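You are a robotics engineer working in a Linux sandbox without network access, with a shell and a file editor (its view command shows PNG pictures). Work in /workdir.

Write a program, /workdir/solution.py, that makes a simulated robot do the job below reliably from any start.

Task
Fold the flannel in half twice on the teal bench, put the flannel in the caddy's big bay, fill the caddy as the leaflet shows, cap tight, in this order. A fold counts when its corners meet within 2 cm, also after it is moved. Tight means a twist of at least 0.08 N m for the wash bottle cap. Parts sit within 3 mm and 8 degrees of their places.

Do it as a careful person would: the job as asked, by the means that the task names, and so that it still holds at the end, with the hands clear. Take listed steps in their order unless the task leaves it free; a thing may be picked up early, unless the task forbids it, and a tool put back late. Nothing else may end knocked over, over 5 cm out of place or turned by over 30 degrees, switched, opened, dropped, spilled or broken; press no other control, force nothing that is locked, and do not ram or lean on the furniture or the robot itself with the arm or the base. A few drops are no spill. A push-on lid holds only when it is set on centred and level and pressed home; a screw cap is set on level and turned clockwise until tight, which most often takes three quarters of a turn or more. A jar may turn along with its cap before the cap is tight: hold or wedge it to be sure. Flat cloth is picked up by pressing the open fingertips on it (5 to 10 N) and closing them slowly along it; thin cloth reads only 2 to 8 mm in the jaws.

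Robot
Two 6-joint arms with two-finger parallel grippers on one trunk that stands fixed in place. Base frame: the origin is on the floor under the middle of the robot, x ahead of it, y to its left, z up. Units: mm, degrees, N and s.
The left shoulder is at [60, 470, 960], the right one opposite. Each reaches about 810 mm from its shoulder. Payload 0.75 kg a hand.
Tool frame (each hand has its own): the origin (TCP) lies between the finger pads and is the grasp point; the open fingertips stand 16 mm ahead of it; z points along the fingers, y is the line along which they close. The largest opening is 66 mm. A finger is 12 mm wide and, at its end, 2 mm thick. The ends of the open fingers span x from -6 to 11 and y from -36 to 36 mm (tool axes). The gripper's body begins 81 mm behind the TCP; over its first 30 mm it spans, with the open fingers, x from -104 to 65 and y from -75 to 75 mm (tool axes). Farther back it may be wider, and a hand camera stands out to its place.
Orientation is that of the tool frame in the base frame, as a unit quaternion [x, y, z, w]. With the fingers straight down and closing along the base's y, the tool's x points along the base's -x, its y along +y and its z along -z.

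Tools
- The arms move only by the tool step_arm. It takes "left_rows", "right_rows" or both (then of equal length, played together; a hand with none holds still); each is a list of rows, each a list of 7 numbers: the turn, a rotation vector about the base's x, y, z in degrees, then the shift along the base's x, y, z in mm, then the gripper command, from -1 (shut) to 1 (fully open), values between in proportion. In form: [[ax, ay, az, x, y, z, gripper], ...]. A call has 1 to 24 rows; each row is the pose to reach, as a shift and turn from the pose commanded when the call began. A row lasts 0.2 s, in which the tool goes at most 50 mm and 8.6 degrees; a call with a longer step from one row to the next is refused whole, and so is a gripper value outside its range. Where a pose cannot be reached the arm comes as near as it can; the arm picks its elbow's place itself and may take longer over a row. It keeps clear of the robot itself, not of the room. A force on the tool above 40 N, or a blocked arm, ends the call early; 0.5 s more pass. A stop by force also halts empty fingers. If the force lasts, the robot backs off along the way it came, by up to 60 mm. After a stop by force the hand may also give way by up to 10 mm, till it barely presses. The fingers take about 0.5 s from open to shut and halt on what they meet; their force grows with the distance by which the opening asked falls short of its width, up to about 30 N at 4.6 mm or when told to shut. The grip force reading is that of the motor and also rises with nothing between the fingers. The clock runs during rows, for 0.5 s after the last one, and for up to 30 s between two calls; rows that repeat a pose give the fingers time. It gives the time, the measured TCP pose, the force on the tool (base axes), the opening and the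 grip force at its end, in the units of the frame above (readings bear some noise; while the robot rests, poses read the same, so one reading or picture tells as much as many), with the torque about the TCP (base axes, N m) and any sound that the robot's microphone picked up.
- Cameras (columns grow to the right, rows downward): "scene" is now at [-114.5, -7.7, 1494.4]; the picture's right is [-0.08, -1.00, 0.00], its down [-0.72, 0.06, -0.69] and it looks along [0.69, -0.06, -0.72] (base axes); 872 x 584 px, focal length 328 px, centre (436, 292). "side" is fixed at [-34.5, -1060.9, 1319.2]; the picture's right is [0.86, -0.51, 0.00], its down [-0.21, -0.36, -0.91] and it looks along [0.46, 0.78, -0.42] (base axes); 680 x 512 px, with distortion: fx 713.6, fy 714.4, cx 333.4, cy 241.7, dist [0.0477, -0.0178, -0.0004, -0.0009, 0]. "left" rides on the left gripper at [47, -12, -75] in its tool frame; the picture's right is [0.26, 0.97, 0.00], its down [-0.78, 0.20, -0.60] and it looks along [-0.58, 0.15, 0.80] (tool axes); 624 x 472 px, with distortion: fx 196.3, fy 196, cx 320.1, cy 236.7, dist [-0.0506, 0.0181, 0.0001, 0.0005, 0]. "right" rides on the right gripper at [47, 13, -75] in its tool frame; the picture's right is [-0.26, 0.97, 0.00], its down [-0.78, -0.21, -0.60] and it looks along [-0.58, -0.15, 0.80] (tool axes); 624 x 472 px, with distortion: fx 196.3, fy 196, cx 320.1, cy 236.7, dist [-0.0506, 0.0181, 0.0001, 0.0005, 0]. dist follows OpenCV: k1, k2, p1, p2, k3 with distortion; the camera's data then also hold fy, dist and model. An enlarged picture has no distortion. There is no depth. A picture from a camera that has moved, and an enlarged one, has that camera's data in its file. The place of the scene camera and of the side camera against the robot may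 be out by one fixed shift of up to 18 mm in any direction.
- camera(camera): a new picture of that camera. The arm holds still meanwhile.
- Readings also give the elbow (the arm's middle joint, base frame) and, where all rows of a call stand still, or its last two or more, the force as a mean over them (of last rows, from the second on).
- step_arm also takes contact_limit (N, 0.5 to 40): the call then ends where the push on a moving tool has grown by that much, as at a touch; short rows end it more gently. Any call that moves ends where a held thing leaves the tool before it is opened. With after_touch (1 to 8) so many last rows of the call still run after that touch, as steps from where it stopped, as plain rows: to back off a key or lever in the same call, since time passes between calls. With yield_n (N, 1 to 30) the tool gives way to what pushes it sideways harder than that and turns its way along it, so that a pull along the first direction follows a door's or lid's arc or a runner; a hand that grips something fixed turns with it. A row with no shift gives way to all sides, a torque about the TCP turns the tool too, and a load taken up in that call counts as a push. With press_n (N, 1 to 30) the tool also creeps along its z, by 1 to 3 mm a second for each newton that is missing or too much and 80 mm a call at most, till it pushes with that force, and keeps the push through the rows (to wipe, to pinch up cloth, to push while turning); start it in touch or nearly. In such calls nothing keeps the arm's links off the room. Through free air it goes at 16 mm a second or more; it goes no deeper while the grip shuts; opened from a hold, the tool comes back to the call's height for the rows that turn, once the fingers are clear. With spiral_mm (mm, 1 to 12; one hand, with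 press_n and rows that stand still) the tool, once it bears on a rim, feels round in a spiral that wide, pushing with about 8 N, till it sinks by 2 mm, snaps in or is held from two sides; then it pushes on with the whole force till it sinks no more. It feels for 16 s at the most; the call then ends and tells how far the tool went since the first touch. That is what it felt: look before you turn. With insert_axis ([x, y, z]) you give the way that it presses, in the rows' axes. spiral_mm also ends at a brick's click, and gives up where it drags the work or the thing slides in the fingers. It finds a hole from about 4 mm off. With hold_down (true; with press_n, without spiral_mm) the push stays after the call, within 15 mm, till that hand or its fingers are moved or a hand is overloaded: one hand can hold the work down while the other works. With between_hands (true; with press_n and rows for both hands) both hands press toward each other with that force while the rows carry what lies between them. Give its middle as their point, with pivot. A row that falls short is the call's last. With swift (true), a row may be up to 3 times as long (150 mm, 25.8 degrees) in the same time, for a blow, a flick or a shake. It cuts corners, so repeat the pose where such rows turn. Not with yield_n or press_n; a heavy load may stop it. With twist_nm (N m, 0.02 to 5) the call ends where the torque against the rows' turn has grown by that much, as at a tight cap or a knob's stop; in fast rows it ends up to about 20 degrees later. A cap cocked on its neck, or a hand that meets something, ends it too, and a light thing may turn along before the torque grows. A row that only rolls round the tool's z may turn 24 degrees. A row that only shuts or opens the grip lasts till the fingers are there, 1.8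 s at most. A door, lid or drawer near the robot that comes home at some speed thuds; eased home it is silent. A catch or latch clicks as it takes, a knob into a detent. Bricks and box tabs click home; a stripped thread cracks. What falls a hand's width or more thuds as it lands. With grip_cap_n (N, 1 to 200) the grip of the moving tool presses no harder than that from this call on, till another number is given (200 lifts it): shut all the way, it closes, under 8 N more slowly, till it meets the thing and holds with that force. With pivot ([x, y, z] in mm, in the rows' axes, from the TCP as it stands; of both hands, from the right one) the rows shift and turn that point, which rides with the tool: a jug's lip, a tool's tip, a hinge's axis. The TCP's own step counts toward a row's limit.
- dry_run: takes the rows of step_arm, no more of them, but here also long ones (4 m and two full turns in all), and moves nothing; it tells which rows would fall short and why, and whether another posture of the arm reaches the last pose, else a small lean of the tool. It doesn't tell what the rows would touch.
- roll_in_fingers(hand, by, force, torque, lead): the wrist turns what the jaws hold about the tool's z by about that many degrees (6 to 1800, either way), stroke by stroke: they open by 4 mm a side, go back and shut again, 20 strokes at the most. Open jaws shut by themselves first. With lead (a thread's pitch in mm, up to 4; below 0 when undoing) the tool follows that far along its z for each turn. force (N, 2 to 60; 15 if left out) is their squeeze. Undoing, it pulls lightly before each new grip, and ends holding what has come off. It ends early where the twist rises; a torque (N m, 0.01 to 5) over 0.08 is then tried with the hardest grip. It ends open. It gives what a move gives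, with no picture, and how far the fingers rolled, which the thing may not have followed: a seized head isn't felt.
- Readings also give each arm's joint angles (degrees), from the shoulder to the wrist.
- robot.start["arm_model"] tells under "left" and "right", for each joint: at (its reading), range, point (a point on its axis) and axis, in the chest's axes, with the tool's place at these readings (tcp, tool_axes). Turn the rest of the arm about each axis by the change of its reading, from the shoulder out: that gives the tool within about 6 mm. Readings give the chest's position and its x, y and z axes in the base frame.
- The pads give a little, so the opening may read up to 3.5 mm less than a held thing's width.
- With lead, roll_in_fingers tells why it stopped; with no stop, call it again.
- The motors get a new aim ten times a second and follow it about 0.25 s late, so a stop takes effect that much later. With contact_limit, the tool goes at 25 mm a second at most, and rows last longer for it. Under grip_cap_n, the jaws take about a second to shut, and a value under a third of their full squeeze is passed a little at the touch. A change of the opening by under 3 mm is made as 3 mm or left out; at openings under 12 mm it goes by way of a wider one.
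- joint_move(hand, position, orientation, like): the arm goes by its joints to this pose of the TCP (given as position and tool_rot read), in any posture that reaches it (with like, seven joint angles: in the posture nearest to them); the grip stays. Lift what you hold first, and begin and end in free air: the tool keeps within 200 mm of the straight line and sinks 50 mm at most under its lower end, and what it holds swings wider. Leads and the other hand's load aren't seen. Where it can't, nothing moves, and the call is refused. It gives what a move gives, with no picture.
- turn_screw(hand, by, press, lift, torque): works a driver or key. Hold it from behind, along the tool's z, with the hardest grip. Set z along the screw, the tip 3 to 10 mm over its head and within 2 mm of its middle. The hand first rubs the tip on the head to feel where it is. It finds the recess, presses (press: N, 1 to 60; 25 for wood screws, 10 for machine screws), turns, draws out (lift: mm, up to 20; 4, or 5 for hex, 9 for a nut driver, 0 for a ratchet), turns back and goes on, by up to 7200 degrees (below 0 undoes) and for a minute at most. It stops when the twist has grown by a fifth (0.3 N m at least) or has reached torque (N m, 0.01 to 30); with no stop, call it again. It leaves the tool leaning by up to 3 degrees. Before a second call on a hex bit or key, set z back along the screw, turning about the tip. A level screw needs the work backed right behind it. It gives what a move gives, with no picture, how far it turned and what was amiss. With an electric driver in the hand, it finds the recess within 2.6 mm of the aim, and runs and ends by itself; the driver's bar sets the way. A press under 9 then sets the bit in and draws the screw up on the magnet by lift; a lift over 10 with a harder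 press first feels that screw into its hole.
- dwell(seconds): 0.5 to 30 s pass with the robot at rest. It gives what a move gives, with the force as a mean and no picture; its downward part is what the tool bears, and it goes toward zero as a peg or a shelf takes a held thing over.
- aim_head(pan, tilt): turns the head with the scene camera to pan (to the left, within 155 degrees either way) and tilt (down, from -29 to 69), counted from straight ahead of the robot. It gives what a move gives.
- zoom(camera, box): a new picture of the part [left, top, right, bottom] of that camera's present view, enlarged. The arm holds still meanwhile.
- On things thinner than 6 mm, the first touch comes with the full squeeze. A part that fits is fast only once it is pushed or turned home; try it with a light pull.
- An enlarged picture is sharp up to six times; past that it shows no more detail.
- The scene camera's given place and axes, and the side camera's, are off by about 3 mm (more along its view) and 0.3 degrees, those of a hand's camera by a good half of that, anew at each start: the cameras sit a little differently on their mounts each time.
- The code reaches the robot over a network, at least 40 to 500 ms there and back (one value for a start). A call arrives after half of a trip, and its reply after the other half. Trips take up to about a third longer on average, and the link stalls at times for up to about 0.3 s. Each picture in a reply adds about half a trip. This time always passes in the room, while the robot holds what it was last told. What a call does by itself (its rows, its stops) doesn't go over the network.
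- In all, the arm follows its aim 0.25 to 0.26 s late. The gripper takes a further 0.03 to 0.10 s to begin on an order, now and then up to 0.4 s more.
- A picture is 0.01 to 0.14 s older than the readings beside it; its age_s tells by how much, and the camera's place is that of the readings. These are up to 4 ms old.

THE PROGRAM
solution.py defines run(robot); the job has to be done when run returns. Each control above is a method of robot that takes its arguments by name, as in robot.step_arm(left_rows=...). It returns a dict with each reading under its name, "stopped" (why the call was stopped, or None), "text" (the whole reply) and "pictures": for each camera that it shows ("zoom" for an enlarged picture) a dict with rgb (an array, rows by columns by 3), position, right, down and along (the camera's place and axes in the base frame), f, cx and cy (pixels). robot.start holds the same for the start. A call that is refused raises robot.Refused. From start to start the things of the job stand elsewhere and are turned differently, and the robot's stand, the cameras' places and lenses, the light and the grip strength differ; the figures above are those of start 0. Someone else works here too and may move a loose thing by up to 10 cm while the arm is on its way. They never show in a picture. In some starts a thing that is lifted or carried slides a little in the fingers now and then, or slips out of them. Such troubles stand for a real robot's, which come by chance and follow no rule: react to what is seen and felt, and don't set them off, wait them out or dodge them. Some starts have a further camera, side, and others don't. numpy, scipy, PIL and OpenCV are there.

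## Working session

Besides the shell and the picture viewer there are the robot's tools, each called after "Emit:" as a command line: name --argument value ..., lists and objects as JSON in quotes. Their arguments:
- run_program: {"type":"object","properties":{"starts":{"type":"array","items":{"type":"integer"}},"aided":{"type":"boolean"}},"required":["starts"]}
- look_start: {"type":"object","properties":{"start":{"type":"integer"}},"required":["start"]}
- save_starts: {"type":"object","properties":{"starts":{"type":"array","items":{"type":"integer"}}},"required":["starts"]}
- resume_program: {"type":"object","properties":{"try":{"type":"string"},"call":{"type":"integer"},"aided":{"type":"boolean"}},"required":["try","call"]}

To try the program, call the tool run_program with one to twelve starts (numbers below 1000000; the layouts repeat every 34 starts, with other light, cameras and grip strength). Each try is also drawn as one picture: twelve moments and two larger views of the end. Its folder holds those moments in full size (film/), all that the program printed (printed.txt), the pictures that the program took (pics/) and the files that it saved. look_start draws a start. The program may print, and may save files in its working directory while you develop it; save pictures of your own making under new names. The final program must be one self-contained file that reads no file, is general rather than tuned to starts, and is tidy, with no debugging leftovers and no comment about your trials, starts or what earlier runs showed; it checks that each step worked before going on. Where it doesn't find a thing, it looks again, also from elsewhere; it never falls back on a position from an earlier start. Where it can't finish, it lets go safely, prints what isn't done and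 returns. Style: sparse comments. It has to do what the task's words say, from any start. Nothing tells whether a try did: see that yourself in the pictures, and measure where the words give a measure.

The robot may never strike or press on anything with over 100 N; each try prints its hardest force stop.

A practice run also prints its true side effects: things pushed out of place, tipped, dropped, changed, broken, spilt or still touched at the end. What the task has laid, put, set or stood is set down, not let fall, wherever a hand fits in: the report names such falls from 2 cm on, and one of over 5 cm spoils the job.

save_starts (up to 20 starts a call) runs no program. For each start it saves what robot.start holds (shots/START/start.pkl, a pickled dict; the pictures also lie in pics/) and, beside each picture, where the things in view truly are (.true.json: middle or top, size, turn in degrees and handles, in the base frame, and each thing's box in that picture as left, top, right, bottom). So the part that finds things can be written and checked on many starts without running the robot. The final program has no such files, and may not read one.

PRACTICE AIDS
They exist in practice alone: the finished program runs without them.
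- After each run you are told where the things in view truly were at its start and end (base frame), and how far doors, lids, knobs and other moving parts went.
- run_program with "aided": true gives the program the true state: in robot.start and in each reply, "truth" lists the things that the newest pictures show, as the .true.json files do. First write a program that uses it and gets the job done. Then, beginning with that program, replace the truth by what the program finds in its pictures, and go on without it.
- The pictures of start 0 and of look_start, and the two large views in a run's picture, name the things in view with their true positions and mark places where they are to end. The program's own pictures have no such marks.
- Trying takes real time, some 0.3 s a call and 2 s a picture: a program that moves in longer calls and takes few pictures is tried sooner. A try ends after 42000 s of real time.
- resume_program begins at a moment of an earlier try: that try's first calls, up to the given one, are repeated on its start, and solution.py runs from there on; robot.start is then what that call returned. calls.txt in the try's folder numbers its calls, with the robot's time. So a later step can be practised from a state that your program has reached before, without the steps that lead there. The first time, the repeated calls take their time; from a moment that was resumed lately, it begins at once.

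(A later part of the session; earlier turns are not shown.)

```bash
cd /workdir && cat src/e_room.py src/f_flannel.py src/m_bench.py src/y_job.py dev/harness.py build.py exp/f7.py
```

```text
# ---------------------------------------------------------------- keeping clear

def lattice(low, high, step):
    axes = [np.linspace(a, b, int((b - a) / step + 1.6)) for a, b in zip(low, high)]
    return np.stack(np.meshgrid(*axes), -1).reshape(-1, 3)


def hand_points(width):
    """Points over the fingers and over the side of the gripper's body that faces them, in the tool frame."""
    finger = np.concatenate([lattice((-2 - 0.35 * d, 0.085 * d, TIP - d), (9 + 0.27 * d, min(3 + 0.44 * d, 28), TIP - d), 8)
                             for d in (0, 5, 10, 16, 23, 31, 40, 50, 60, 72)]) + vec(0, width / 2, 0)
    return np.concatenate([finger, finger * vec(1, -1, 1), lattice((-19, -76, -90), (19, 76, -73), 16),
                           lattice((19, -27, -90), (64, 27, -70), 14), lattice((-116, -22, -125), (-40, 22, -92), 19)])


class Solid:
    """A prism on a rounded rectangle, along the z of T."""

    def __init__(self, T, a, b, low, high, rounding=0.0):
        self.back, self.core, self.span, self.rounding = inv(T), vec(a, b) - rounding, (low, high), rounding

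    def distance(self, points):
        p = apply(self.back, points)
        out = np.abs(p[..., :2]) - self.core
        side = np.linalg.norm(np.maximum(out, 0), axis=-1) + np.minimum(out.max(-1), 0) - self.rounding
        over = np.maximum(self.span[0] - p[..., 2], p[..., 2] - self.span[1])
        return np.where((side > 0) & (over > 0), np.hypot(side, over), np.maximum(side, over))


def clearance(poses, points, solids):
    """For each pose of these points, their least distance from the solids."""
    poses = np.asarray(poses)
    moved = np.einsum("nij,pj->npi", poses[:, :3, :3], points) + poses[:, None, :3, 3]
    reach = np.linalg.norm(points, axis=1).max() + 30
    least = np.full(len(poses), 30.0)
    for solid in solids:
        near = solid.distance(poses[:, :3, 3]) < reach
        if near.any():
            least[near] = np.minimum(least[near], solid.distance(moved[near]).min(1))
    return least


def caddy_solids(caddy):
    solids = [Solid(caddy @ pose((low + high) / 2 * vec(1, 1, 0)), *(high - low)[:2] / 2, -20, high[2])
              for low, high in SOLIDS]
    return solids + [Solid(caddy @ pose(at * vec(1, 1, 0)), radius, radius, 0, top, radius)
                     for at, radius, top in ((SHORT_PEG, 3.5, 31), (TALL_PEG, 3.5, 43), (SOCKET, 11.5, 28))]


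def part_solids(kind, T):
    solids = []
    for piece in kind.pieces:
        a, b = piece[:, :2].max(0)
        solids.append(Solid(T, a, b, piece[:, 2].min(), piece[:, 2].max(), a if abs(piece[:, :2]).sum(1).max() < 1.5 * a
                            and abs(a - b) < 1 else 2))
    return solids


def spot_leaflet(view, caddy):
    """The leaflet that leans behind the caddy, as a solid; if it does not show, all the room that it may take."""
    plan = Plan(caddy[:2, 3] + (170, -300), caddy[:2, 3] + (400, 300), 3.0)
    _, strength, light = (plan.warp(view, BENCH, tone)[0] for tone in tones(view))
    white = ndimage.binary_opening(closed((light > 0) & (strength > 0.12) & (strength < 0.45), 2), iterations=2)
    labels, count = ndimage.label(white)
    sizes = ndimage.sum(white, labels, range(count + 1))
    if sizes.max() < 1000:
        return Solid(caddy @ pose((330, 130, 0)), 100, 260, 0, 300)
    points = plan.xy[labels == sizes.argmax()]
    foot = np.array([points[points[:, 1] == y].min(0) for y in np.unique(points[:, 1])])
    lines = [(np.sum(np.abs(foot @ toward(yaw)[:2] - near) < 4), yaw, near) for yaw in range(-20, 21)
             for near in [np.percentile(foot @ toward(yaw)[:2], 15) + 1]]
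    _, yaw, near = max(lines)
    turn = flat_pose(0, 0, yaw)
    local = points @ turn[:2, :2]
    end = local[local[:, 0] < near + 20, 1].min()
    return Solid(turn @ pose((near - 3, end + 210, 0), rot((0, 27 * DEG, 0))) @ pose((90, 0, 0)), 90, 214, 0, 310)
# ---------------------------------------------------------------- seeing the flannel

HALF = 151.5
SQUARE = np.array([[-1, 1, 0], [-1, -1, 0], [1, -1, 0], [1, 1, 0]], float)


def redness(view):
    way, strength, _ = tones(view)
    return strength * np.cos(way * DEG)


def cream(view, near):
    """How much each pixel looks like one of the flannel's cream lines."""
    way, _, light = tones(view)
    red, ridge = redness(view), light - cv2.GaussianBlur(light, (0, 0), 7 * view.scale(near))
    return (np.clip(np.minimum(red - 0.24, 0.66 - red) / 0.08, 0, 1) * np.clip(ridge / 0.12, 0, 1)
            * (way < -12) * ~view.hidden).astype(np.float32)


def flannel_points(view, low, high, height, least=0.45, step=1.0):
    """The points of the bench's plan that the flannel covers within these bounds."""
    plan = Plan(low, high, step)
    red, valid = plan.warp(view, BENCH + height, redness(view))
    labels, count = ndimage.label(closed(ndimage.binary_opening((red > least) & valid), 7 / step))
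    sizes = np.bincount(labels.ravel())[1:]
    points = plan.xy[labels == sizes.argmax() + 1] if count else np.zeros((0, 2))
    return np.c_[points, np.full(len(points), BENCH)]


class Outline:
    """The flannel's outline: its pose, half sizes, and corners from near left round by near right."""

    def __init__(self, points):
        middle, size, turn = cv2.minAreaRect(points[:, :2].astype(np.float32))
        local = apply(inv(flat_pose(*middle, wrap(turn, 90))), points)
        self.points, self.half = points, np.ptp(local, axis=0) / 2
        self.corners = points[(local @ SQUARE.T).argmax(0)]

    @property
    def yaw(self):
        near_left, near_right, far_right, far_left = self.corners
        return heading(far_left + far_right - near_left - near_right + np.cross(near_left + far_left - near_right - far_right, UP))

    @property
    def T(self):
        return flat_pose(*self.corners.mean(0)[:2], self.yaw)

    def measures(self, along, across, within):
        return np.abs(2 * self.half[:2] - (along, across)).max() < within

    def complete(self):
        """Makes up, from the other three, a corner of the open flannel whose tip is hidden."""
        excess = self.corners.T @ (1, -1, 1, -1)
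        for k in (0, 2):
            if excess @ unit(self.corners[k - 2] - self.corners[k]) > 3:
                self.corners[k] -= excess


def laid_on(ends, marks, T):
    """The level pose that lays two ends, which have the pose T within it, on these marks."""
    ends = apply(T, ends)
    turn = flat_pose(0, 0, heading(marks[0] - marks[1]) - heading(ends[0] - ends[1]), 0)
    return pose(marks.mean(0)) @ turn @ pose(-ends.mean(0))


def corner_in(view, guess, ahead, inward, height):
    """Where the near edge and a side edge meet, going by their first centimetres; None if that does not show."""
    points = flannel_points(view, guess - 70, guess + 70, height, step=0.7)
    if len(points) < 1000:
        return None
    a, b = points @ ahead, points @ inward
    tip = (a + b).argmin()
    near, side = a[np.abs(b - b[tip] - 14) < 6].min(), b[np.abs(a - a[tip] - 18) < 10].min()
    corner = ahead * near + inward * side + UP * BENCH
    beside = corner + UP * height + np.array([14 * inward - 4 * ahead, 18 * ahead - 4 * inward])
    return corner if norm(corner - guess) < 30 and view.sees(view.project(beside)).all() else None


class Pattern:
    """The open flannel's corners and cream lines in its own frame. They show where a layer lies, either side up."""

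    def __init__(self, view, outline):
        self.T = outline.T
        plan = Plan(outline.corners.min(0), outline.corners.max(0), 2.5)
        lines = plan.xy[plan.warp(view, BENCH + 2, cream(view, outline.T[:3, 3]))[0] > 0.6]
        self.corners = apply(inv(self.T), outline.corners)
        self.lines = apply(inv(self.T), np.c_[lines, np.full(len(lines), BENCH)])
        across = apply(inv(self.T), outline.points)
        across = across[np.abs(across[:, 0]) < 8, 1]
        self.middles = np.array([[0, across.max(), 0], [0, across.min(), 0]])

    def patch(self, low, high):
        lines = self.lines[((self.lines[:, :2] > low) & (self.lines[:, :2] < high)).all(1)]
        return lines[::len(lines) // 400 + 1]

    def find(self, view, guess, low, high, reach=22.0):
        """The pose, near guess, of the flat patch between these bounds, and how much of its lines shows there."""
        points = apply(guess, self.patch(low, high))
        middle = points.mean(0)
        like = cv2.GaussianBlur(cream(view, middle), (0, 0), 1.5 * view.scale(middle))
        best, step = np.zeros(3), vec(reach, reach, 8 * DEG)
        for count in (6, 2, 2, 2, 2):
            step = step / count
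            draws = best + lattice((-count,) * 3, (count,) * 3, 1) * step
            turned = (points - middle)[:, :2] @ (1, 1j) * np.exp(1j * draws[:, 2:]) + draws[:, :2] @ [[1], [1j]]
            pixels = view.project(middle + np.stack([turned.real, turned.imag, np.zeros(turned.shape)], -1))
            scores = (view.pick(like, pixels) * view.sees(pixels, 0)).mean(1)
            best = draws[scores.argmax()]
        return pose(middle + np.r_[best[:2], 0], rot(UP * best[2])) @ pose(-middle) @ guess, float(scores.max())
# ---------------------------------------------------------------- getting to know the bench

class Bench:
    """The two arms and the scene camera, brought into one frame by way of the caddy."""

    def __init__(self, robot):
        self.robot = robot
        self.left, self.right = Arm(robot, "left"), Arm(robot, "right")
        self.scene_fix = np.eye(4)
        self.caddy = self.area = self.leaflet = None

    def scene(self, around=None):
        """A scene picture, enlarged about these points if any are given."""
        if around is None:
            view = self.wide = View(self.robot.camera(camera="scene")["pictures"]["scene"])
        else:
            self.wide.T = self.scene_fix @ self.wide.told
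            view = View(self.robot.zoom(camera="scene", box=self.wide.box_about(around))["pictures"]["zoom"])
        view.T = self.scene_fix @ view.told
        return view

    def rise(self, arm, height):
        if arm.aim[2, 3] < BENCH + height - 10:
            arm.go(arm.raised(arm.aim, height))
        arm.sync()

    def park(self, arm):
        side = np.sign(arm.shoulder[1])
        target = hand_pose(arm.shoulder + vec(270, -20 * side, 80), 0)
        if norm(gap(target, arm.T)[:3]) > 40:
            self.rise(arm, 170)
            arm.swing(target)

    def find_caddy(self):
        """Finds the caddy with the scene camera; the first sight of it fixes that camera's place."""
        for arm in (self.left, self.right):
            arm.sync()
            self.park(arm)
        first = self.caddy is None
        doubt = vec(12, 12, 11, 0.35 * DEG, 0.35 * DEG, 2 * DEG) if first else vec(8, 8, 1, 0.2 * DEG, 0.2 * DEG, 2 * DEG)
        for pan, tilt in ((-4, 49), (-4, 58), (-25, 49), (20, 49)):
            self.robot.aim_head(pan=pan, tilt=tilt)
            score, rough = spot_caddy(self.scene())
            if score < 0.25:
                continue
            fit = fit_caddy(self.scene(apply(rough, OUTLINE * 1.12)), rough, np.diag(doubt ** 2))
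            note('survey', score, fit.share, fit.count, fit.T[:3, 3], rotvec_of(fit.T[:3, :3]) / DEG)  #dev
            if fit.share > (0.55 if first else 0.4):
                self.caddy = flat_pose(*fit.T[:2, 3], heading(fit.T[:3, 0]))
                if first:
                    self.scene_fix, self.area = self.caddy @ inv(fit.T), self.caddy[:3, 3].copy()
                    self.wide.T = self.scene_fix @ self.wide.told
                    self.leaflet = spot_leaflet(self.wide, self.caddy)
                return
        raise Trouble("the caddy was not found")

    def sight(self, arm, view):
        """Corrects an arm's model, and the view, by the caddy in its picture."""
        M = lever(self.caddy[:3, 3] - view.eye)
        fit = fit_caddy(view, self.caddy, M @ arm.camera_cov() @ M.T)
        camera = self.caddy @ inv(fit.T) @ view.T
        note('sight', arm.side, fit.share, fit.count, gap(camera, view.T) / vec(1, 1, 1, DEG, DEG, DEG))  #dev
        if fit.share < 0.55 or fit.count < 120:
            return False
        M = lever(view.eye - self.caddy[:3, 3])
        arm.learn(camera, M @ np.linalg.inv(fit.info + 1e-6 * np.eye(6)) @ M.T)
        view.T = camera
        return True

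    def calibrate(self, arm):
        middle = apply(self.caddy, (-30, 0, 0))
        way, far = arm.bearing(middle), norm((middle - arm.shoulder)[:2])
        good = 0
        for swing, back, height, turn, lean in ((0, 140, 190, 0, 0), (16, 170, 140, 25, 0), (-16, 60, 140, -25, 20),
                                                (0, 230, 130, 0, 25), (8, 40, 150, 45, -8), (-8, 120, 220, -10, 0)):
            p = arm.shoulder + toward(way + swing) * min(far - back, 540 + 2 * lean)
            p[2] = BENCH + height
            facing = heading(middle - p)
            arm.swing(hand_pose(p, way + np.clip(wrap(facing - way) + turn, -70, 70), lean, way + swing))
            view = arm.look()
            arm.find_fingers(view)
            good += self.sight(arm, view)
            if good == 5:
                break
        if good < 3:
            raise Trouble(f"the {arm.side} hand could not make out the caddy")
class Job(Folding):
    pass
# ---- dev harness (never in the final file)
import pickle, time, base64, zlib, traceback
np.set_printoptions(linewidth=200, suppress=True, precision=2)
_NOTES = []
class Logged:
    def __init__(s, robot, first=0):
        s._r = robot; s.n = first; s.start = robot.start; s.Refused = robot.Refused; s.log = [(first, 'start', {}, s._slim(robot.start))]
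        s.truth = {}; s._truth(robot.start); s.clock = robot.start.get('clock', 0)
    def _truth(s, r):
        t = r.get('truth')
        if t: s.last_truth = t
    def _slim(s, r):
        r = dict(r); r['pictures'] = {k: {a: b for a, b in p.items() if a != 'rgb'} for k, p in (r.get('pictures') or {}).items()}
        return r
    def __getattr__(s, name):
        f = getattr(s._r, name)
        def call(**kw):
            r = f(**kw); s.n += 1; s.log.append((s.n, name, kw, s._slim(r))); s._truth(r); s.clock = r.get('clock', s.clock)
            if r.get('stopped'): note('STOP', r['stopped'])
            if 'ound' in r.get('text', '') and r.get('sound'): note('SOUND', r.get('sound'))
            return r
        return call
_ROBOT = [None]
def note(*a):
    r = _ROBOT[0]
    line = ('[%d %.0fs] ' % (r.n, r.clock) if r else '') + ' '.join(('%.2f' % x) if isinstance(x, float) else str(x) for x in a)
    _NOTES.append(line)
    if r is None: print(line)
    else:
        with open('notes.txt', 'a') as f: f.write(line + '\n')
KEPT = ('Part', 'Solid', 'Pattern')
def _plain(o):
    if isinstance(o, View): return ('__view__', {k: v for k, v in o.__dict__.items() if k not in ('rgb', 'hidden')})
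    if type(o).__name__ in KEPT: return ('__obj__', type(o).__name__, _plain(o.__dict__))
    if isinstance(o, dict): return {k: _plain(v) for k, v in o.items() if k not in ('robot', 'pictures', 'dev_at')}
    if type(o) in (list, tuple): return type(o)(_plain(v) for v in o)
    if type(o).__name__ == 'Arm': return ('__arm__', o.side)
    return o
def checkpoint(job, name):
    if _ROBOT[0] is None: return
    st = dict(call=job.robot.n, job=_plain(job.__dict__), left=_plain(job.left.__dict__), right=_plain(job.right.__dict__))
    pickle.dump(st, open('ck_%s.pkl' % name, 'wb')); note('CHECKPOINT', name)
def restore(robot, st):
    job = Job.__new__(Job); arms = {side: Arm.__new__(Arm) for side in ('left', 'right')}
    def back(o):
        if type(o) is tuple and len(o) > 1 and isinstance(o[0], str):
            if o[0] == '__arm__': return arms[o[1]]
            if o[0] == '__view__':
                v = View.__new__(View); v.__dict__.update(o[1]); v.hidden = np.zeros(v.size[::-1].astype(int), bool); return v
            if o[0] == '__obj__':
                c = globals()[o[1]]; v = c.__new__(c); v.__dict__.update(back(o[2])); return v
        if isinstance(o, dict): return {k: back(v) for k, v in o.items()}
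        if type(o) in (list, tuple): return type(o)(back(v) for v in o)
        return o
    for side, a in arms.items(): a.adrift = False; a.push = 0.0; a.__dict__.update(back(st[side])); a.robot = robot
    job.__dict__.update(back(st['job'])); job.robot = robot
    job.__dict__.setdefault('area', job.caddy[:3, 3].copy())
    job.__dict__.setdefault('leaflet', Solid(job.caddy @ pose((350, 130, 0)), 100, 200, 0, 300))
    job.__dict__.setdefault('parts', [Part(name) for name in KINDS for _ in range(2 if name == 'adapter' else 1)])
    job.__dict__.setdefault('pattern', None)
    for p in job.parts: p.__dict__.setdefault('fallen', False)
    return job
def keep(name, **things):
    pickle.dump(_plain(things), open('%s.pkl' % name, 'wb'))
def keep_view(view, **more):
    if _ROBOT[0] is None: return
    d = dict(view.__dict__); d['hidden'] = zlib.compress(np.packbits(d['hidden']).tobytes()); d['jpg'] = cv2.imencode('.png', d.pop('rgb'))[1]
    pickle.dump(dict(view=('__view__', d), truth=_ROBOT[0].__dict__.get('last_truth'), **_plain(more)), open('view_%03d.pkl' % _ROBOT[0].n, 'wb'))
def true_thing(robot, name):
    return [t for t in robot.__dict__.get('last_truth', []) if t['name'] == name]
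def run(robot):
    st = pickle.loads(zlib.decompress(base64.b64decode(STATE))) if STATE else None
    robot = Logged(robot, st['call'] if st else 0); _ROBOT[0] = robot; t0 = time.time()
    try:
        experiment(restore(robot, st) if st else Job(robot))
    except Exception:
        note(traceback.format_exc()); print(traceback.format_exc()[-150:])
    note('END wall', time.time() - t0, 'cpu', time.process_time())
    pickle.dump(robot.log, open('log.pkl', 'wb'))
def tip_height(arm):
    return min(apply(arm.T, (x, y * arm.width / 2, TIP))[2] for x in (-2, 10) for y in (-1, 1)) - BENCH
def cloth_note(job, view, what, **more):
    keep_view(view, what=what, **more)
    f = true_thing(job.robot, 'flannel'); c = true_thing(job.robot, 'record care caddy')
    if c: job.off = np.r_[job.caddy[:2, 3] - c[0]['centre'][:2], 0]
    if not f: return
    P = np.array(f[0]['own_corners']) + getattr(job, 'off', 0) - UP * BENCH
    D = np.linalg.norm(P[:, None] - P[None], axis=2)
    note('   TRUE', what, np.round(P).astype(int).tolist(), 'top', f[0]['top_z'] - BENCH, 'AB %.0f DC %.0f max %.0f' % (D[0, 3], D[1, 2], D.max()))
#!/usr/bin/env python3
"""build.py final | build.py exp/x.py [checkpoint.pkl]"""
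import sys, glob, re, base64, zlib, pickle
parts = [open(f).read().rstrip('\n') for f in sorted(glob.glob('/workdir/src/[a-y]_*.py'))]
if sys.argv[1] == 'final':
    text = '\n\n\n'.join(parts + [open('/workdir/src/z_main.py').read()])
    text = '\n'.join(l for l in text.split('\n') if not l.rstrip().endswith('#dev'))
else:
    state = ''
    if len(sys.argv) > 2:
        raw = open(sys.argv[2], 'rb').read(); state = base64.b64encode(zlib.compress(raw)).decode()
        print('resume at call', pickle.loads(raw)['call'])
    text = '\n\n\n'.join(parts + [open('/workdir/dev/harness.py').read(), 'STATE = %r' % state, open(sys.argv[1]).read()])
compile(text, 'solution.py', 'exec')
open('/workdir/solution.py', 'w').write(text); print(len(text.split('\n')), 'lines')
def experiment(job):
    if job.caddy is None:
        job.find_caddy()
        for arm in job.hands: job.calibrate(arm); job.park(arm)
        checkpoint(job, 'cal')
    job.first_fold(); job.turn(); job.second_fold(); job.stow()
    checkpoint(job, 'stowed')
```

```bash
cd /workdir && cat src/p_parts.py
```

```text
# ---------------------------------------------------------------- the parts

PAD = vec(3.5, 0, 11)
# The ways to hold each kind: height of the pads, width, whether it is round there, squeeze, and a cost.
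HOLDS = {
    "weight": [(29, 28, True, 30, 0)],
    "adapter": [(9.5, 38, True, 20, 0)],
    "stylus brush": [(27.5, 24.6, True, 15, 0)],
    "velvet brush": [(22, 34, False, 20, 0)],
    "bottle": [(48, 36, False, 15, 0), (72, 16, True, 20, 35)],
    "cap": [(9.5, 27, True, 12, 0)],
}
# The leaflet's steps: part, its place and turn in the caddy, and the height of what it has to pass over.
SEATS = [("weight", SHORT_PEG, 0, 30.5), ("adapter", TALL_PEG, 0, 42.5), ("adapter", TALL_PEG + 18 * UP, 0, 42.5),
         ("stylus brush", SOCKET, 0, 28), ("velvet brush", LONG_FRAME, 90, RIM), ("bottle", SQUARE_FRAME, 0, 28)]
CAP_ON, CAP_TRAVEL = 73.0, 6.0


class Part:
    def __init__(self, name):
        self.name, self.T, self.seat, self.fallen = name, None, None, False

    @property
    def kind(self):
        return KINDS[self.name]


class Parts(Bench):
    """Finds the loose parts and moves them with the right hand."""

    def __init__(self, robot):
        super().__init__(robot)
        self.parts = [Part(name) for name in KINDS for _ in range(2 if name == "adapter" else 1)]

    def known(self, but=None):
        for part in self.parts:
            if part.seat is not None:
                part.T = self.caddy @ part.seat
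        return [part for part in self.parts if part.T is not None and part is not but]

    def solids(self, but=None):
        room = [Solid(flat_pose(self.right.error[6] - 115, 0), 300, 700, -100, 95), self.leaflet]
        return room + caddy_solids(self.caddy) + [s for part in self.known(but) for s in part_solids(part.kind, part.T)]

    # Finding

    def take_stock(self, view, low, high):
        """Brings the places of the loose parts up to date from a view of the bench within these bounds."""
        view = copy.copy(view)
        view.hide(apply(self.caddy, box_corners((-165, -103, 0), (165, 103, RIM))), 1)
        for part in self.known():
            if part.seat is not None:
                view.hide(apply(part.T, part.kind.points), 2)
        for name, kind in KINDS.items():
            loose = [part for part in self.parts if part.name == name and part.seat is None]
            hits = spot_parts(view, kind, low, high) if loose else []
            if kind.turn < 180 and any(part.fallen for part in loose):
                hits += spot_parts(view, kind, low, high, lying=True, most=3)
            for score, fit in sorted(hits, key=lambda hit: -hit[0] - 1.5 * hit[1].share):
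                if loose and view.sees(view.project(apply(fit.T, kind.middle)), 0):
                    note('  stock', name, score, fit.share, fit.count, fit.T[:3, 3], fit.T[:3, 2])  #dev
                    part = min(loose, key=lambda part: 25 if part.T is None else norm((part.T - fit.T)[:2, 3]))
                    loose.remove(part)
                    part.T = shifted(fit.T, UP * (BENCH - apply(fit.T, kind.points)[:, 2].min()))
                    view.hide(apply(fit.T, kind.points), 2)

    def outlooks(self, near=None):
        """Views of the bench, with their bounds: from the hand about a place, from the head, then from all over."""
        arm = self.right
        low, high = self.area + vec(-220, -520, 0), self.area + vec(330, -40, 0)
        spots = [low + (high - low) * vec(a, b, 0) for a, b in ((0.6, 0.75), (0.25, 0.75), (0.25, 0.3), (0.7, 0.3))]
        for spot in ([] if near is None else [near]) + [None] + spots + [self.caddy[:3, 3]]:
            if spot is None:
                self.park(arm)
                yield self.scene(box_corners(low, high + 40 * UP)), low, high
                continue
            way, far = arm.bearing(spot), norm((spot - arm.shoulder)[:2])
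            p = arm.shoulder + toward(way) * np.clip(far + 55, 260, 570)
            self.travel(hand_pose(vec(*p[:2], BENCH + 160), way, np.clip((far - 480) / 6, 0, 40)), width=OPEN)
            yield arm.look(np.r_[ring(150, 0), ring(110, 70)] + vec(*spot[:2], BENCH)), spot - 150, spot + 150

    def search(self, wanted, near=None):
        """Looks about until these parts are found. Returns whether they are."""
        for view, low, high in self.outlooks(near):
            keep_view(view, what='search', low=low, high=high)  #dev
            self.take_stock(view, low, high)
            if all(part.T is not None for part in wanted):
                return True
        return False

    def closely(self, part, doubt, view=None):
        """The pose of a part that is about where it is thought to be, as the hand sees it; else None."""
        view = view or self.right.look(widened(apply(part.T, part.kind.box), 18 + doubt))
        for other in self.known(part):
            if norm(apply(other.T, other.kind.middle) - view.eye) < norm(apply(part.T, part.kind.middle) - view.eye):
                view.hide(apply(other.T, other.kind.points))
        fit, score, guess = max(((*locate(view, part.kind, T, standing_doubt(part.kind, T, doubt, 2, 1.5 * doubt)), T)
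                                 for T in part.kind.either_way(part.T)), key=lambda hit: hit[0].share)
        note('  closely', part.name, score, fit.share, fit.count, gap(fit.T, part.T) / vec(1, 1, 1, DEG, DEG, DEG))  #dev
        keep_view(view, what='closely', name=part.name, T=fit.T, guess=part.T)  #dev
        return as_level_as(fit.T, guess) if fit.share > 0.5 and score > np.interp(fit.share, (0.6, 0.8), (0.35, 0.1)) else None

    def in_hand(self, part, view, held):
        """The pose of the held part in the tool frame, or None if it is not seen there."""
        guess = view.tool @ held
        axes = lever(guess[:3, 3] - apply(view.tool, PAD)) @ np.kron(np.eye(2), view.tool[:3, :3])
        for doubt in ((1, 0.4, 1.5, 0.8, 1.2, 0.8), (4, 0.6, 4, 2, 8, 3)):
            fit, score = locate(view, part.kind, guess, axes @ np.diag(doubt * vec(1, 1, 1, DEG, DEG, DEG)))
            note('  in hand', part.name, score, fit.share, fit.count, gap(inv(view.tool) @ fit.T, held) / vec(1, 1, 1, DEG, DEG, DEG))  #dev
            keep_view(view, what='held', name=part.name, T=fit.T, guess=guess)  #dev
            if fit.share > 0.58 and fit.count > 30:
                return inv(view.tool) @ fit.T
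        return None

    def caddy_in(self, view):
        """The caddy's pose as this view from the hand shows it."""
        for part in self.known():
            view.hide(apply(part.T, part.kind.points), 4)
        view.hide(apply(self.caddy, box_corners((-22, -93, 10), (155, 93, 24))))
        sigma = vec(2, 2, 2, 0.3 * DEG, 0.3 * DEG, 0.5 * DEG)
        fit = fit_caddy(view, self.caddy, np.diag(sigma ** 2))
        note('  caddy', fit.share, fit.count, gap(fit.T, self.caddy) / vec(1, 1, 1, DEG, DEG, DEG))  #dev
        if fit.share < 0.55 or fit.count < 60:
            return None
        self.caddy = flat_pose(*fit.T[:2, 3], heading(fit.T[:3, 0]))
        return fit.T

    # Planning

    def awkwardness(self, T):
        """A cost of this pose for the right arm; infinite if it is out of its range."""
        arm = self.right
        roll = abs(wrap(facing_of(T) - arm.bearing(T[:3, 3])))
        stretch, bend = arm.stretch(T), arm.bend(T)
        if stretch > -3 or roll > 125 or bend > 115:
            return np.inf
        return roll / 15 + max(0, stretch + 25) / 4 + max(0, 22 - bend)

    def grasps(self, part):
        """Ways to take a part, cheapest first: cost, tool pose in the part's frame, hold."""
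        ways = []
        for hold in HOLDS[part.name]:
            height, _, is_round, _, cost = hold
            if lies(part.T):
                foot = heading(-part.T[:3, 2])
                poses = [(lean / 10, inv(part.T) @ hand_pose(apply(part.T, UP * (height + 1.5)), foot + turn, lean, foot))
                         for turn in (0, 180) for lean in (45, 38, 52, 0)]
            else:
                poses = [(abs(lean) / 2 + 2 * abs(side) + 40 * bool(side),
                          hand_pose((0, 0, height + abs(lean) / 20), facing, lean) @ pose(R=rot((side * DEG, 0, 0))))
                         for facing in range(0, 360, 15 if is_round else part.kind.turn)
                         for lean in (0, 8, 16, 23, 30, 36, 42, 48, -8, -16)
                         for side in ((0,) if is_round else (0, -10, 10, -20, 20, -30, 30))]
            ways += [(cost + more + self.awkwardness(part.T @ G @ pose(-PAD)), G @ pose(-PAD), hold) for more, G in poses]
        ways = [way for way in ways if way[0] < np.inf]
        solids = self.solids(part)
        for hold in HOLDS[part.name]:
            chosen = [k for k, way in enumerate(ways) if way[2] is hold]
            if chosen:
                poses = [part.T @ ways[k][1] @ pose((0, 0, -back)) for k in chosen for back in (0, 25)]
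                room = clearance(poses, hand_points(min(hold[1] + 18, OPEN)), solids).reshape(-1, 2).min(1)
                for k, free in zip(chosen, room):
                    ways[k] = (ways[k][0] + crowding(free), *ways[k][1:])
        return sorted((way for way in ways if way[0] < np.inf), key=lambda way: way[0])

    def placings(self, part, held, width, target):
        """The cheapest way to have the held part at this pose, or at one that looks the same: cost and pose."""
        turns = [target @ flat_pose(0, 0, yaw, 0) for yaw in range(0, 360, part.kind.turn or 15)]
        poses = [T @ inv(held) for T in turns]
        costs = [self.awkwardness(T) + self.awkwardness(shifted(T, 40 * UP)) if T[2, 2] < -0.55 else np.inf for T in poses]
        room = clearance(poses, hand_points(width + 10), self.solids(part))
        return min(((cost / 2 + crowding(free), T) for cost, free, T in zip(costs, room, turns)), key=lambda way: way[0])

    def travel(self, T, load=None, arm=None, **options):
        """Takes a hand up, over everything and down to T. load: points of what it holds, in its frame."""
        arm = arm or self.right
        arm.sync()
        points = hand_points(arm.width) if load is None else np.r_[hand_points(arm.width), load]
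        solids = self.solids() + [Solid(flat_pose(0, 0), 2000, 2000, -100, 20 if load is not None else 85)]
        for height in range(0, 260, 10):
            ends = [arm.raised(end, height) for end in (arm.aim, T)]
            way = arm.arc(*ends, 25)
            if clearance(way, points, solids).min() >= 14:
                break
        arm.go(ends[0], *arm.arc(*ends)[1:], T, **options)

    # Handling

    def pick(self, part, target, near=None):
        """Takes a part so that it can be brought to the target. Returns its pose in the hand, and the hold."""
        arm = self.right
        for _ in range(6):
            if part.T is None and not self.search([part], near):
                raise Trouble(f"the {part.name} was not found")
            ways = self.grasps(part)
            if not ways:
                raise Trouble(f"there is no way to take the {part.name}")
            cost, G, hold = min(((cost + min(self.placings(part, inv(G), hold[1], target)[0], 100), G, hold)
                                 for cost, G, hold in ways[:25]), key=lambda way: way[0])
            note('pick', part.name, cost, 'tilt', 180 - tilt_of(G), 'facing', facing_of(part.T @ G), hold)  #dev
            opening, near = min(hold[1] + 18, OPEN), apply(part.T, part.kind.middle)
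            above = max(part.kind.height - hold[0], 15 * lies(part.T)) + 14
            self.travel(part.T @ G @ pose((0, 0, -above - 30)), width=opening)
            planned, part.T = part.T, self.closely(part, 6)
            if part.T is None or norm(gap(part.T, planned) * vec(1, 1, 0, 0, 0, 40)) > 15:
                continue
            arm.go(part.T @ G @ pose((0, 0, -above)), speed=80, trim=True)
            planned, part.T = part.T, self.closely(part, 2)
            if part.T is None or norm(gap(part.T, planned)[3:]) > 0.5:
                continue
            arm.go(part.T @ G, speed=50, trim=True)
            arm.settle(part.T @ G, PAD, within=1.2, depth=1.5, turn=2.0, tries=4)
            held = inv(arm.T) @ part.T
            arm.set_width(hold[1] + 5)
            arm.set_width(0, grip_cap_n=hold[3])
            note('  gripped', arm.width, float(arm.value('grasp_force')), gap(held, inv(G))[:3])  #dev
            if abs(arm.width - hold[1] + 1) < 4:
                return shifted(held, vec(0, -apply(held, UP * hold[0])[1], 0)), hold
            self.let_go(part, hold)
        raise Trouble(f"the {part.name} could not be picked up")

    def let_go(self, part, hold):
        arm = self.right
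        arm.set_width(min(hold[1] + 9, OPEN), 2)
        arm.go(arm.aim @ pose((0, 0, -(part.kind.height - hold[0] + 25))), speed=60)

    def held_now(self, part, held, around):
        """Looks at the held part and at these points. Returns the view, and the part's pose in the hand."""
        arm = self.right
        view = arm.look(np.r_[apply(arm.T @ held, widened(part.kind.box, 8)), around])
        seen = self.in_hand(part, view, held)
        if seen is None and arm.width < 10:
            raise Stopped("the fingers hold nothing")
        held = held if seen is None else seen
        view.hide(apply(view.tool @ held, part.kind.points), 5)
        return view, held

    def insert(self, part, held, hold, seat, top):
        """Brings the held part over its seat, lowers it and lets go once it has gone in; else sets it down."""
        arm = self.right
        cost, target = self.placings(part, held, hold[1], self.caddy @ seat)
        if cost == np.inf or not hold[2] and abs(held[1, 2]) > 0.1:
            return self.set_down(part, held, hold)
        seat = inv(self.caddy) @ target
        over = top - seat[2, 3]
        self.travel(shifted(target, UP * (over + 12)) @ inv(held), apply(held, part.kind.points[::7]), speed=130)
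        for _ in range(5):
            view, held = self.held_now(part, held, apply(target, ring(80, 0)))
            caddy = self.caddy_in(view)
            if caddy is None:
                caddy = self.regain_caddy(part, held)
                self.travel(shifted(caddy @ seat, UP * (over + 12)) @ inv(held), apply(held, part.kind.points[::7]))
            target = caddy @ seat
            foot, ready = held[:3, 3], shifted(target, UP * (over + 3)) @ inv(held)
            arm.go(ready, speed=40, trim=True)
            arm.settle(ready, foot, within=1.0, depth=1.5, turn=1.2)
            if norm((apply(arm.T, foot) - target[:3, 3])[:2]) > 4:
                continue
            arm.go(shifted(target, UP * max(over - 8, -1)) @ inv(held), speed=25, trim=True)
            note('  entered', apply(arm.T, foot) - target[:3, 3], over, arm.value('wrist_force'))  #dev
            if apply(arm.T, foot)[2] - target[2, 3] < over - 4:
                arm.go(shifted(target, -2 * UP) @ inv(held), speed=35)
                note('  down', apply(arm.T, foot) - target[:3, 3], arm.value('wrist_force'))  #dev
                if np.abs(apply(arm.T, foot) - target[:3, 3]).max() < 4:
                    part.seat = seat
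                    return self.let_go(part, hold)
            arm.go(shifted(target, UP * (over + 7)) @ inv(held), speed=40)
        self.set_down(part, held, hold)

    def regain_caddy(self, part, held):
        """With a part in the hand: finds the caddy again in a wide view, or else with the scene camera."""
        view = self.right.look()
        view.hide(apply(view.tool @ held, part.kind.points), 5)
        caddy = self.caddy_in(view)
        if caddy is None:
            self.find_caddy()
        return self.caddy if caddy is None else caddy

    def set_down(self, part, held, hold):
        """Puts the held part on a free place of the bench where it is easy to take up again."""
        arm, kind, solids = self.right, part.kind, self.solids(part)
        spots = self.area + lattice((-120, -350, 0), (160, -170, 0), 20)
        room = np.min([solid.distance(spots + 10 * UP) for solid in solids], 0)
        spot = spots[np.argmax(np.minimum(room, 90) - abs(np.linalg.norm((spots - arm.shoulder)[:, :2], axis=1) - 400) / 8)]
        rest = np.eye(4)
        if lies(arm.T @ held):
            up = (arm.T @ held)[2, :3]
            rest = kind.on_side @ pose(R=rot(UP * (180 - heading(up)) * DEG))
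        turns = [flat_pose(*spot[:2], arm.bearing(spot) + yaw) @ rest for yaw in range(-180, 180, 15)]
        room = clearance([T @ inv(held) for T in turns], hand_points(hold[1] + 10), solids)
        target = turns[np.argmin([self.awkwardness(T @ inv(held)) + min(crowding(free), 500)
                                  + 15 * T[:3, 2] @ toward(arm.bearing(spot)) for T, free in zip(turns, room)])]
        note('set down', part.name, spot)  #dev
        self.travel(shifted(target, 20 * UP) @ inv(held), apply(held, kind.points[::7]), speed=130)
        held = self.held_now(part, held, ring(50, 0) + spot)[1]
        arm.go(shifted(target, 6 * UP) @ inv(held), speed=40, trim=True)
        arm.go(shifted(target, -2 * UP) @ inv(held), speed=25, trim=True)
        part.T, part.fallen = target, True
        self.let_go(part, hold)

    def seated(self, part):
        """How far over its seat the part is seen to stand; None if it is not seen there."""
        self.known()
        view = self.right.look(np.r_[apply(part.T, part.kind.box), apply(self.caddy @ part.seat, ring(80, 0))])
        caddy = self.caddy_in(copy.copy(view))
        part.T = (self.caddy if caddy is None else caddy) @ part.seat
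        planned, seen = part.T, self.closely(part, 2, view)
        if seen is None or norm((seen - planned)[:2, 3]) > 3:
            return None
        return seen[2, 3] - planned[2, 3]

    def put(self, name, seat, top):
        """Puts a part of this kind in a seat of the caddy, and sees that it is there."""
        arm, near = self.right, None
        part = min((part for part in self.parts if part.name == name and part.seat is None), key=lambda part: part.T is None)
        for _ in range(8):
            try:
                held, hold = self.pick(part, self.caddy @ seat, near)
                part.T = None
                arm.go(arm.raised(arm.aim, arm.aim[2, 3] - BENCH + 15), speed=50)
                self.insert(part, held, hold, seat, top)
            except Stopped as stop:
                note('STOPPED', name, stop)  #dev
                near, part.T, part.seat, part.fallen = apply(arm.T, PAD), None, None, True
                arm.set_width(min(HOLDS[name][0][1] + 12, OPEN))
                arm.go(arm.aim @ pose((0, 0, -45)), speed=60)
                continue
            if part.seat is not None:
                rise = self.seated(part)
                note('SEATED', name, rise)  #dev
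                if rise is not None and -6 < rise < 3.5:
                    return part
                part.seat = None
        raise Trouble(f"the {name} could not be put in its place")

    # The cap

    def about(self, cap, roll):
        middle = apply(cap.T, 8 * UP)
        return hand_pose(middle, self.right.bearing(middle) + roll) @ pose((-1.5, 0, -PAD[2]))

    def twist(self, cap, by, step):
        """Grips the cap from above and turns it clockwise. Returns whether it resisted."""
        arm, resisted = self.right, False
        turns = np.arange(by / 2, -by / 2 - 0.1, -step)
        arm.go(*(self.about(cap, turn) for turn in np.linspace(arm.roll, turns[0], 4)[1:]), width=42, speed=120)
        arm.settle(self.about(cap, turns[0]), PAD, within=1.0, depth=1.5, turn=1.2)
        arm.set_width(32)
        arm.set_width(0, grip_cap_n=17)
        try:
            if abs(arm.width - 25.5) < 3:
                arm.follow([self.about(cap, turn) for turn in turns[1:]], twist_nm=0.12)
        except Stopped as stop:
            resisted = "torque" in str(stop)
        note('  twist', by, resisted, turns[0] - arm.roll, arm.width, arm.value('wrist_torque'), arm.value('wrist_force'))  #dev
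        arm.set_width(42)
        arm.sync()
        return resisted

    def unhooked(self, cap):
        """How high the cap stands. One that is caught on a fingertip comes free as the loose jaws roll round it."""
        arm, low = self.right, cap.T
        for roll in (40, 60, 80, None):
            rise = self.seated(cap)
            if rise is not None or roll is None:
                return rise
            cap.T = low
            arm.set_width(31)
            arm.go(self.about(cap, arm.roll + roll * np.sign(0.5 - arm.roll)), speed=60)
            arm.set_width(42, 2)

    def screw_down(self, cap):
        """Turns the cap until it is down on the bottle and twice in a row resists the twist."""
        arm = self.right
        self.known()
        arm.go(hand_pose(apply(cap.T, 45 * UP), arm.facing), width=42, speed=80)
        rise, stops = self.seated(cap), 0
        for _ in range(14):
            if rise is None or stops == 2:
                break
            cap.T = shifted(cap.T, rise * UP)
            stops = stops + 1 if self.twist(cap, *((45, 2.5) if stops else (230, 4.8))) else 0
            rise = self.unhooked(cap)
            note('CAP', rise, stops, [(t['yaw'], t['foot_top_z'][0], t['centre']) for n in ('wash bottle cap', 'record wash bottle') for t in true_thing(self.robot, n)])  #dev
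        arm.go(shifted(arm.aim, 40 * UP), speed=60)
        return stops == 2 and rise is not None and rise < -CAP_TRAVEL / 2

    def fill(self):
        self.search(self.parts)
        for name, at, yaw, top in SEATS:
            bottle = self.put(name, pose(at) @ flat_pose(0, 0, yaw, 0), top)
            checkpoint(self, 'part%d' % sum(p.seat is not None for p in self.parts))  #dev
        cap = self.put("cap", bottle.seat @ pose((0, 0, CAP_ON)), FLOOR + bottle.kind.height)
        checkpoint(self, 'capon')  #dev
        if not self.screw_down(cap):
            raise Trouble("the cap is not screwed tight")


def crowding(free):
    return np.inf if free < 2.5 else max(0, 12 - free) ** 2 / 3
```

```bash
cd /workdir && cat dev/nt.sh; dev/nt.sh 54_6 'sight|settle|press|survey' | cut -c1-230
```

```text
#!/bin/bash
# nt.sh RUN_start [grep -v pattern]
d=$(ls -d /workdir/runs/$(printf %03d ${1%_*})_start${1#*_})
cat $d/notes.txt | sed 's/^\[\([0-9]*\) [0-9]*s\] */\1 /; s/array(//g; s/[(),]//g; s/  */ /g' | tr -d "'" | grep -Ev "${2:-^zzz}" | grep -Ev '^ |^$' | cut -c1-190
31 CHECKPOINT cal
32 outline [[320.0 420.0] [351.0 123.0] [651.0 148.0] [622.0 446.0]] [315.16 307.43] 5.30
32 TRUE flannel [[321 427 1] [351 127 1] [654 151 1] [623 452 3]] top 4.00 AB 303 DC 304 max 433
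35 corner left [321.45 423.24] [1.87 3.07]
36 corner right [351.41 119.85] [ 0.83 -3.32]
38 tips [left [-0.52 -0.69 1.29] right [ 1.33 -2.75 1.2 ]]
39 shut 2.60 0.00
40 pinched 2.60 0.00 [right]
44 corner right [342.58 129.84] [-8.83 9.99]
46 tips [right [-0.15 -0.39 1.91]]
47 shut 2.60 2.60
48 pinched 2.60 2.60 []
51 corner left [473.74 367.98] [-2.1 -1.4]
52 corner right [475.89 64.49] [ 3.5 -6.3]
54 corner left [473.74 367.98] [-0. -0.]
55 corner right [475.89 61.69] [ 0. -2.8]
56 TRUE over [[437 359 22] [439 74 13] [477 65 1] [473 368 2]] top 26.00 AB 42 DC 41 max 303
56 over 0.82 [[488.9 365.1] [477.1 66.8]] [[-15.2 2.8] [-1.2 -5.1]] -8.21 1.14
59 corner left [473.74 367.98] [-0. -0.]
60 corner right [478.69 63.09] [2.8 1.4]
61 TRUE over [[426 362 21] [431 76 11] [480 66 1] [473 368 2]] top 23.00 AB 51 DC 51 max 302
61 over 0.83 [[478.8 369.9] [477.6 71.3]] [[-5.0 -1.9] [1.1 -8.2]] -1.99 -0.39
61 CHECKPOINT over1
67 CHECKPOINT fold1
72 outline [[337.0 364.0] [340.0 60.0] [478.0 69.0] [473.0 369.0]] [149.43 308.23] 1.44
72 TRUE flannel [[472 368 11] [477 78 15] [482 67 1] [472 368 2]] top 18.00 AB 9 DC 18 max 301
78 slid [left [-4.9 1.7 5.1] right [ -6.7 -11.7 5.6]]
79 CHECKPOINT turned
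84 outline [[332.0 215.0] [338.0 70.0] [644.0 83.0] [633.0 224.0]] [312.6 153.62] 2.50
84 TRUE flannel [[642 80 9] [350 75 15] [340 69 1] [639 82 2]] top 15.00 AB 8 DC 18 max 302
87 corner left [330.28 212.15] [-1.3 -3.01]
88 corner right [339.75 67.4 ] [ 2.16 -2.77]
90 tips [left [0.67 1.73 2.29] right [ 0.93 -4.03 0.43]]
91 shut 8.40 3.50
93 corner left None
94 corner right None
94 pinched 5.20 3.50 []
97 corner left [477.1 203.03] [ -3.5 -14.7]
98 corner right [471.19 60.41] [-2.8 -5.6]
100 corner left [471.5 207.23] [-5.6 4.2]
101 corner right [470.49 57.61] [-0.7 -2.8]
102 TRUE over [[473 59 3] [439 68 42] [437 69 15] [468 62 1]] top 42.00 AB 6 DC 27 max 53
102 over 0.75 [[478.3 213.7] [466.0 62.4]] [[-6.7 -6.5] [4.5 -4.8]] 5.79 -1.48
105 corner left [469.4 207.23] [-2.1 -0. ]
106 corner right [471.19 56.91] [ 0.7 -0.7]
107 TRUE over [[473 59 2] [442 65 42] [440 66 14] [468 62 1]] top 42.00 AB 6 DC 28 max 51
107 over 0.76 [[485.8 209.4] [469.7 58.4]] [[-16.4 -2.2] [1.5 -1.5]] 0.70 -0.19
107 CHECKPOINT over2
111 CHECKPOINT fold2
116 packet 0.50390905 [[-219.0 280.0] [-225.0 135.0] [-78.0 136.0] [-68.0 283.0]] [159. 149.] -1.17
116 TRUE packet [[473 59 2] [485 62 1] [471 61 18] [468 62 1]] top 22.00 AB 6 DC 22 max 22
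121 shoved [-11.4 5.6 6.6] 2.38
122 CHECKPOINT beside
125 packet 0.5063467 [[-86.0 283.0] [-100.0 141.0] [57.0 133.0] [55.0 274.0]] [163.71 154.98] -2.86
125 TRUE packet [[606 200 2] [603 211 1] [603 198 18] [602 195 1]] top 23.00 AB 6 DC 21 max 21
134 crease 2.90
151 packet 0.50082207 [[-84.0 75.0] [-65.0 -56.0] [102.0 -42.0] [67.0 98.0]] [185.01 154.1 ] 8.78
151 TRUE packet [[612 20 17] [606 24 27] [613 9 24] [606 19 11]] top 34.00 AB 9 DC 17 max 18
155 shoved [11.4 10.5 -1. ] 10.49
159 packet 0.50156903 [[-81.0 74.0] [-84.0 -58.0] [59.0 -78.0] [61.0 75.0]] [158.41 159.08] -2.41
159 TRUE packet [[617 -4 10] [613 2 12] [617 -16 22] [611 -5 9]] top 34.00 AB 6 DC 21 max 21
159 CHECKPOINT stowed
159 END wall 1113.23 cpu 14.48
```

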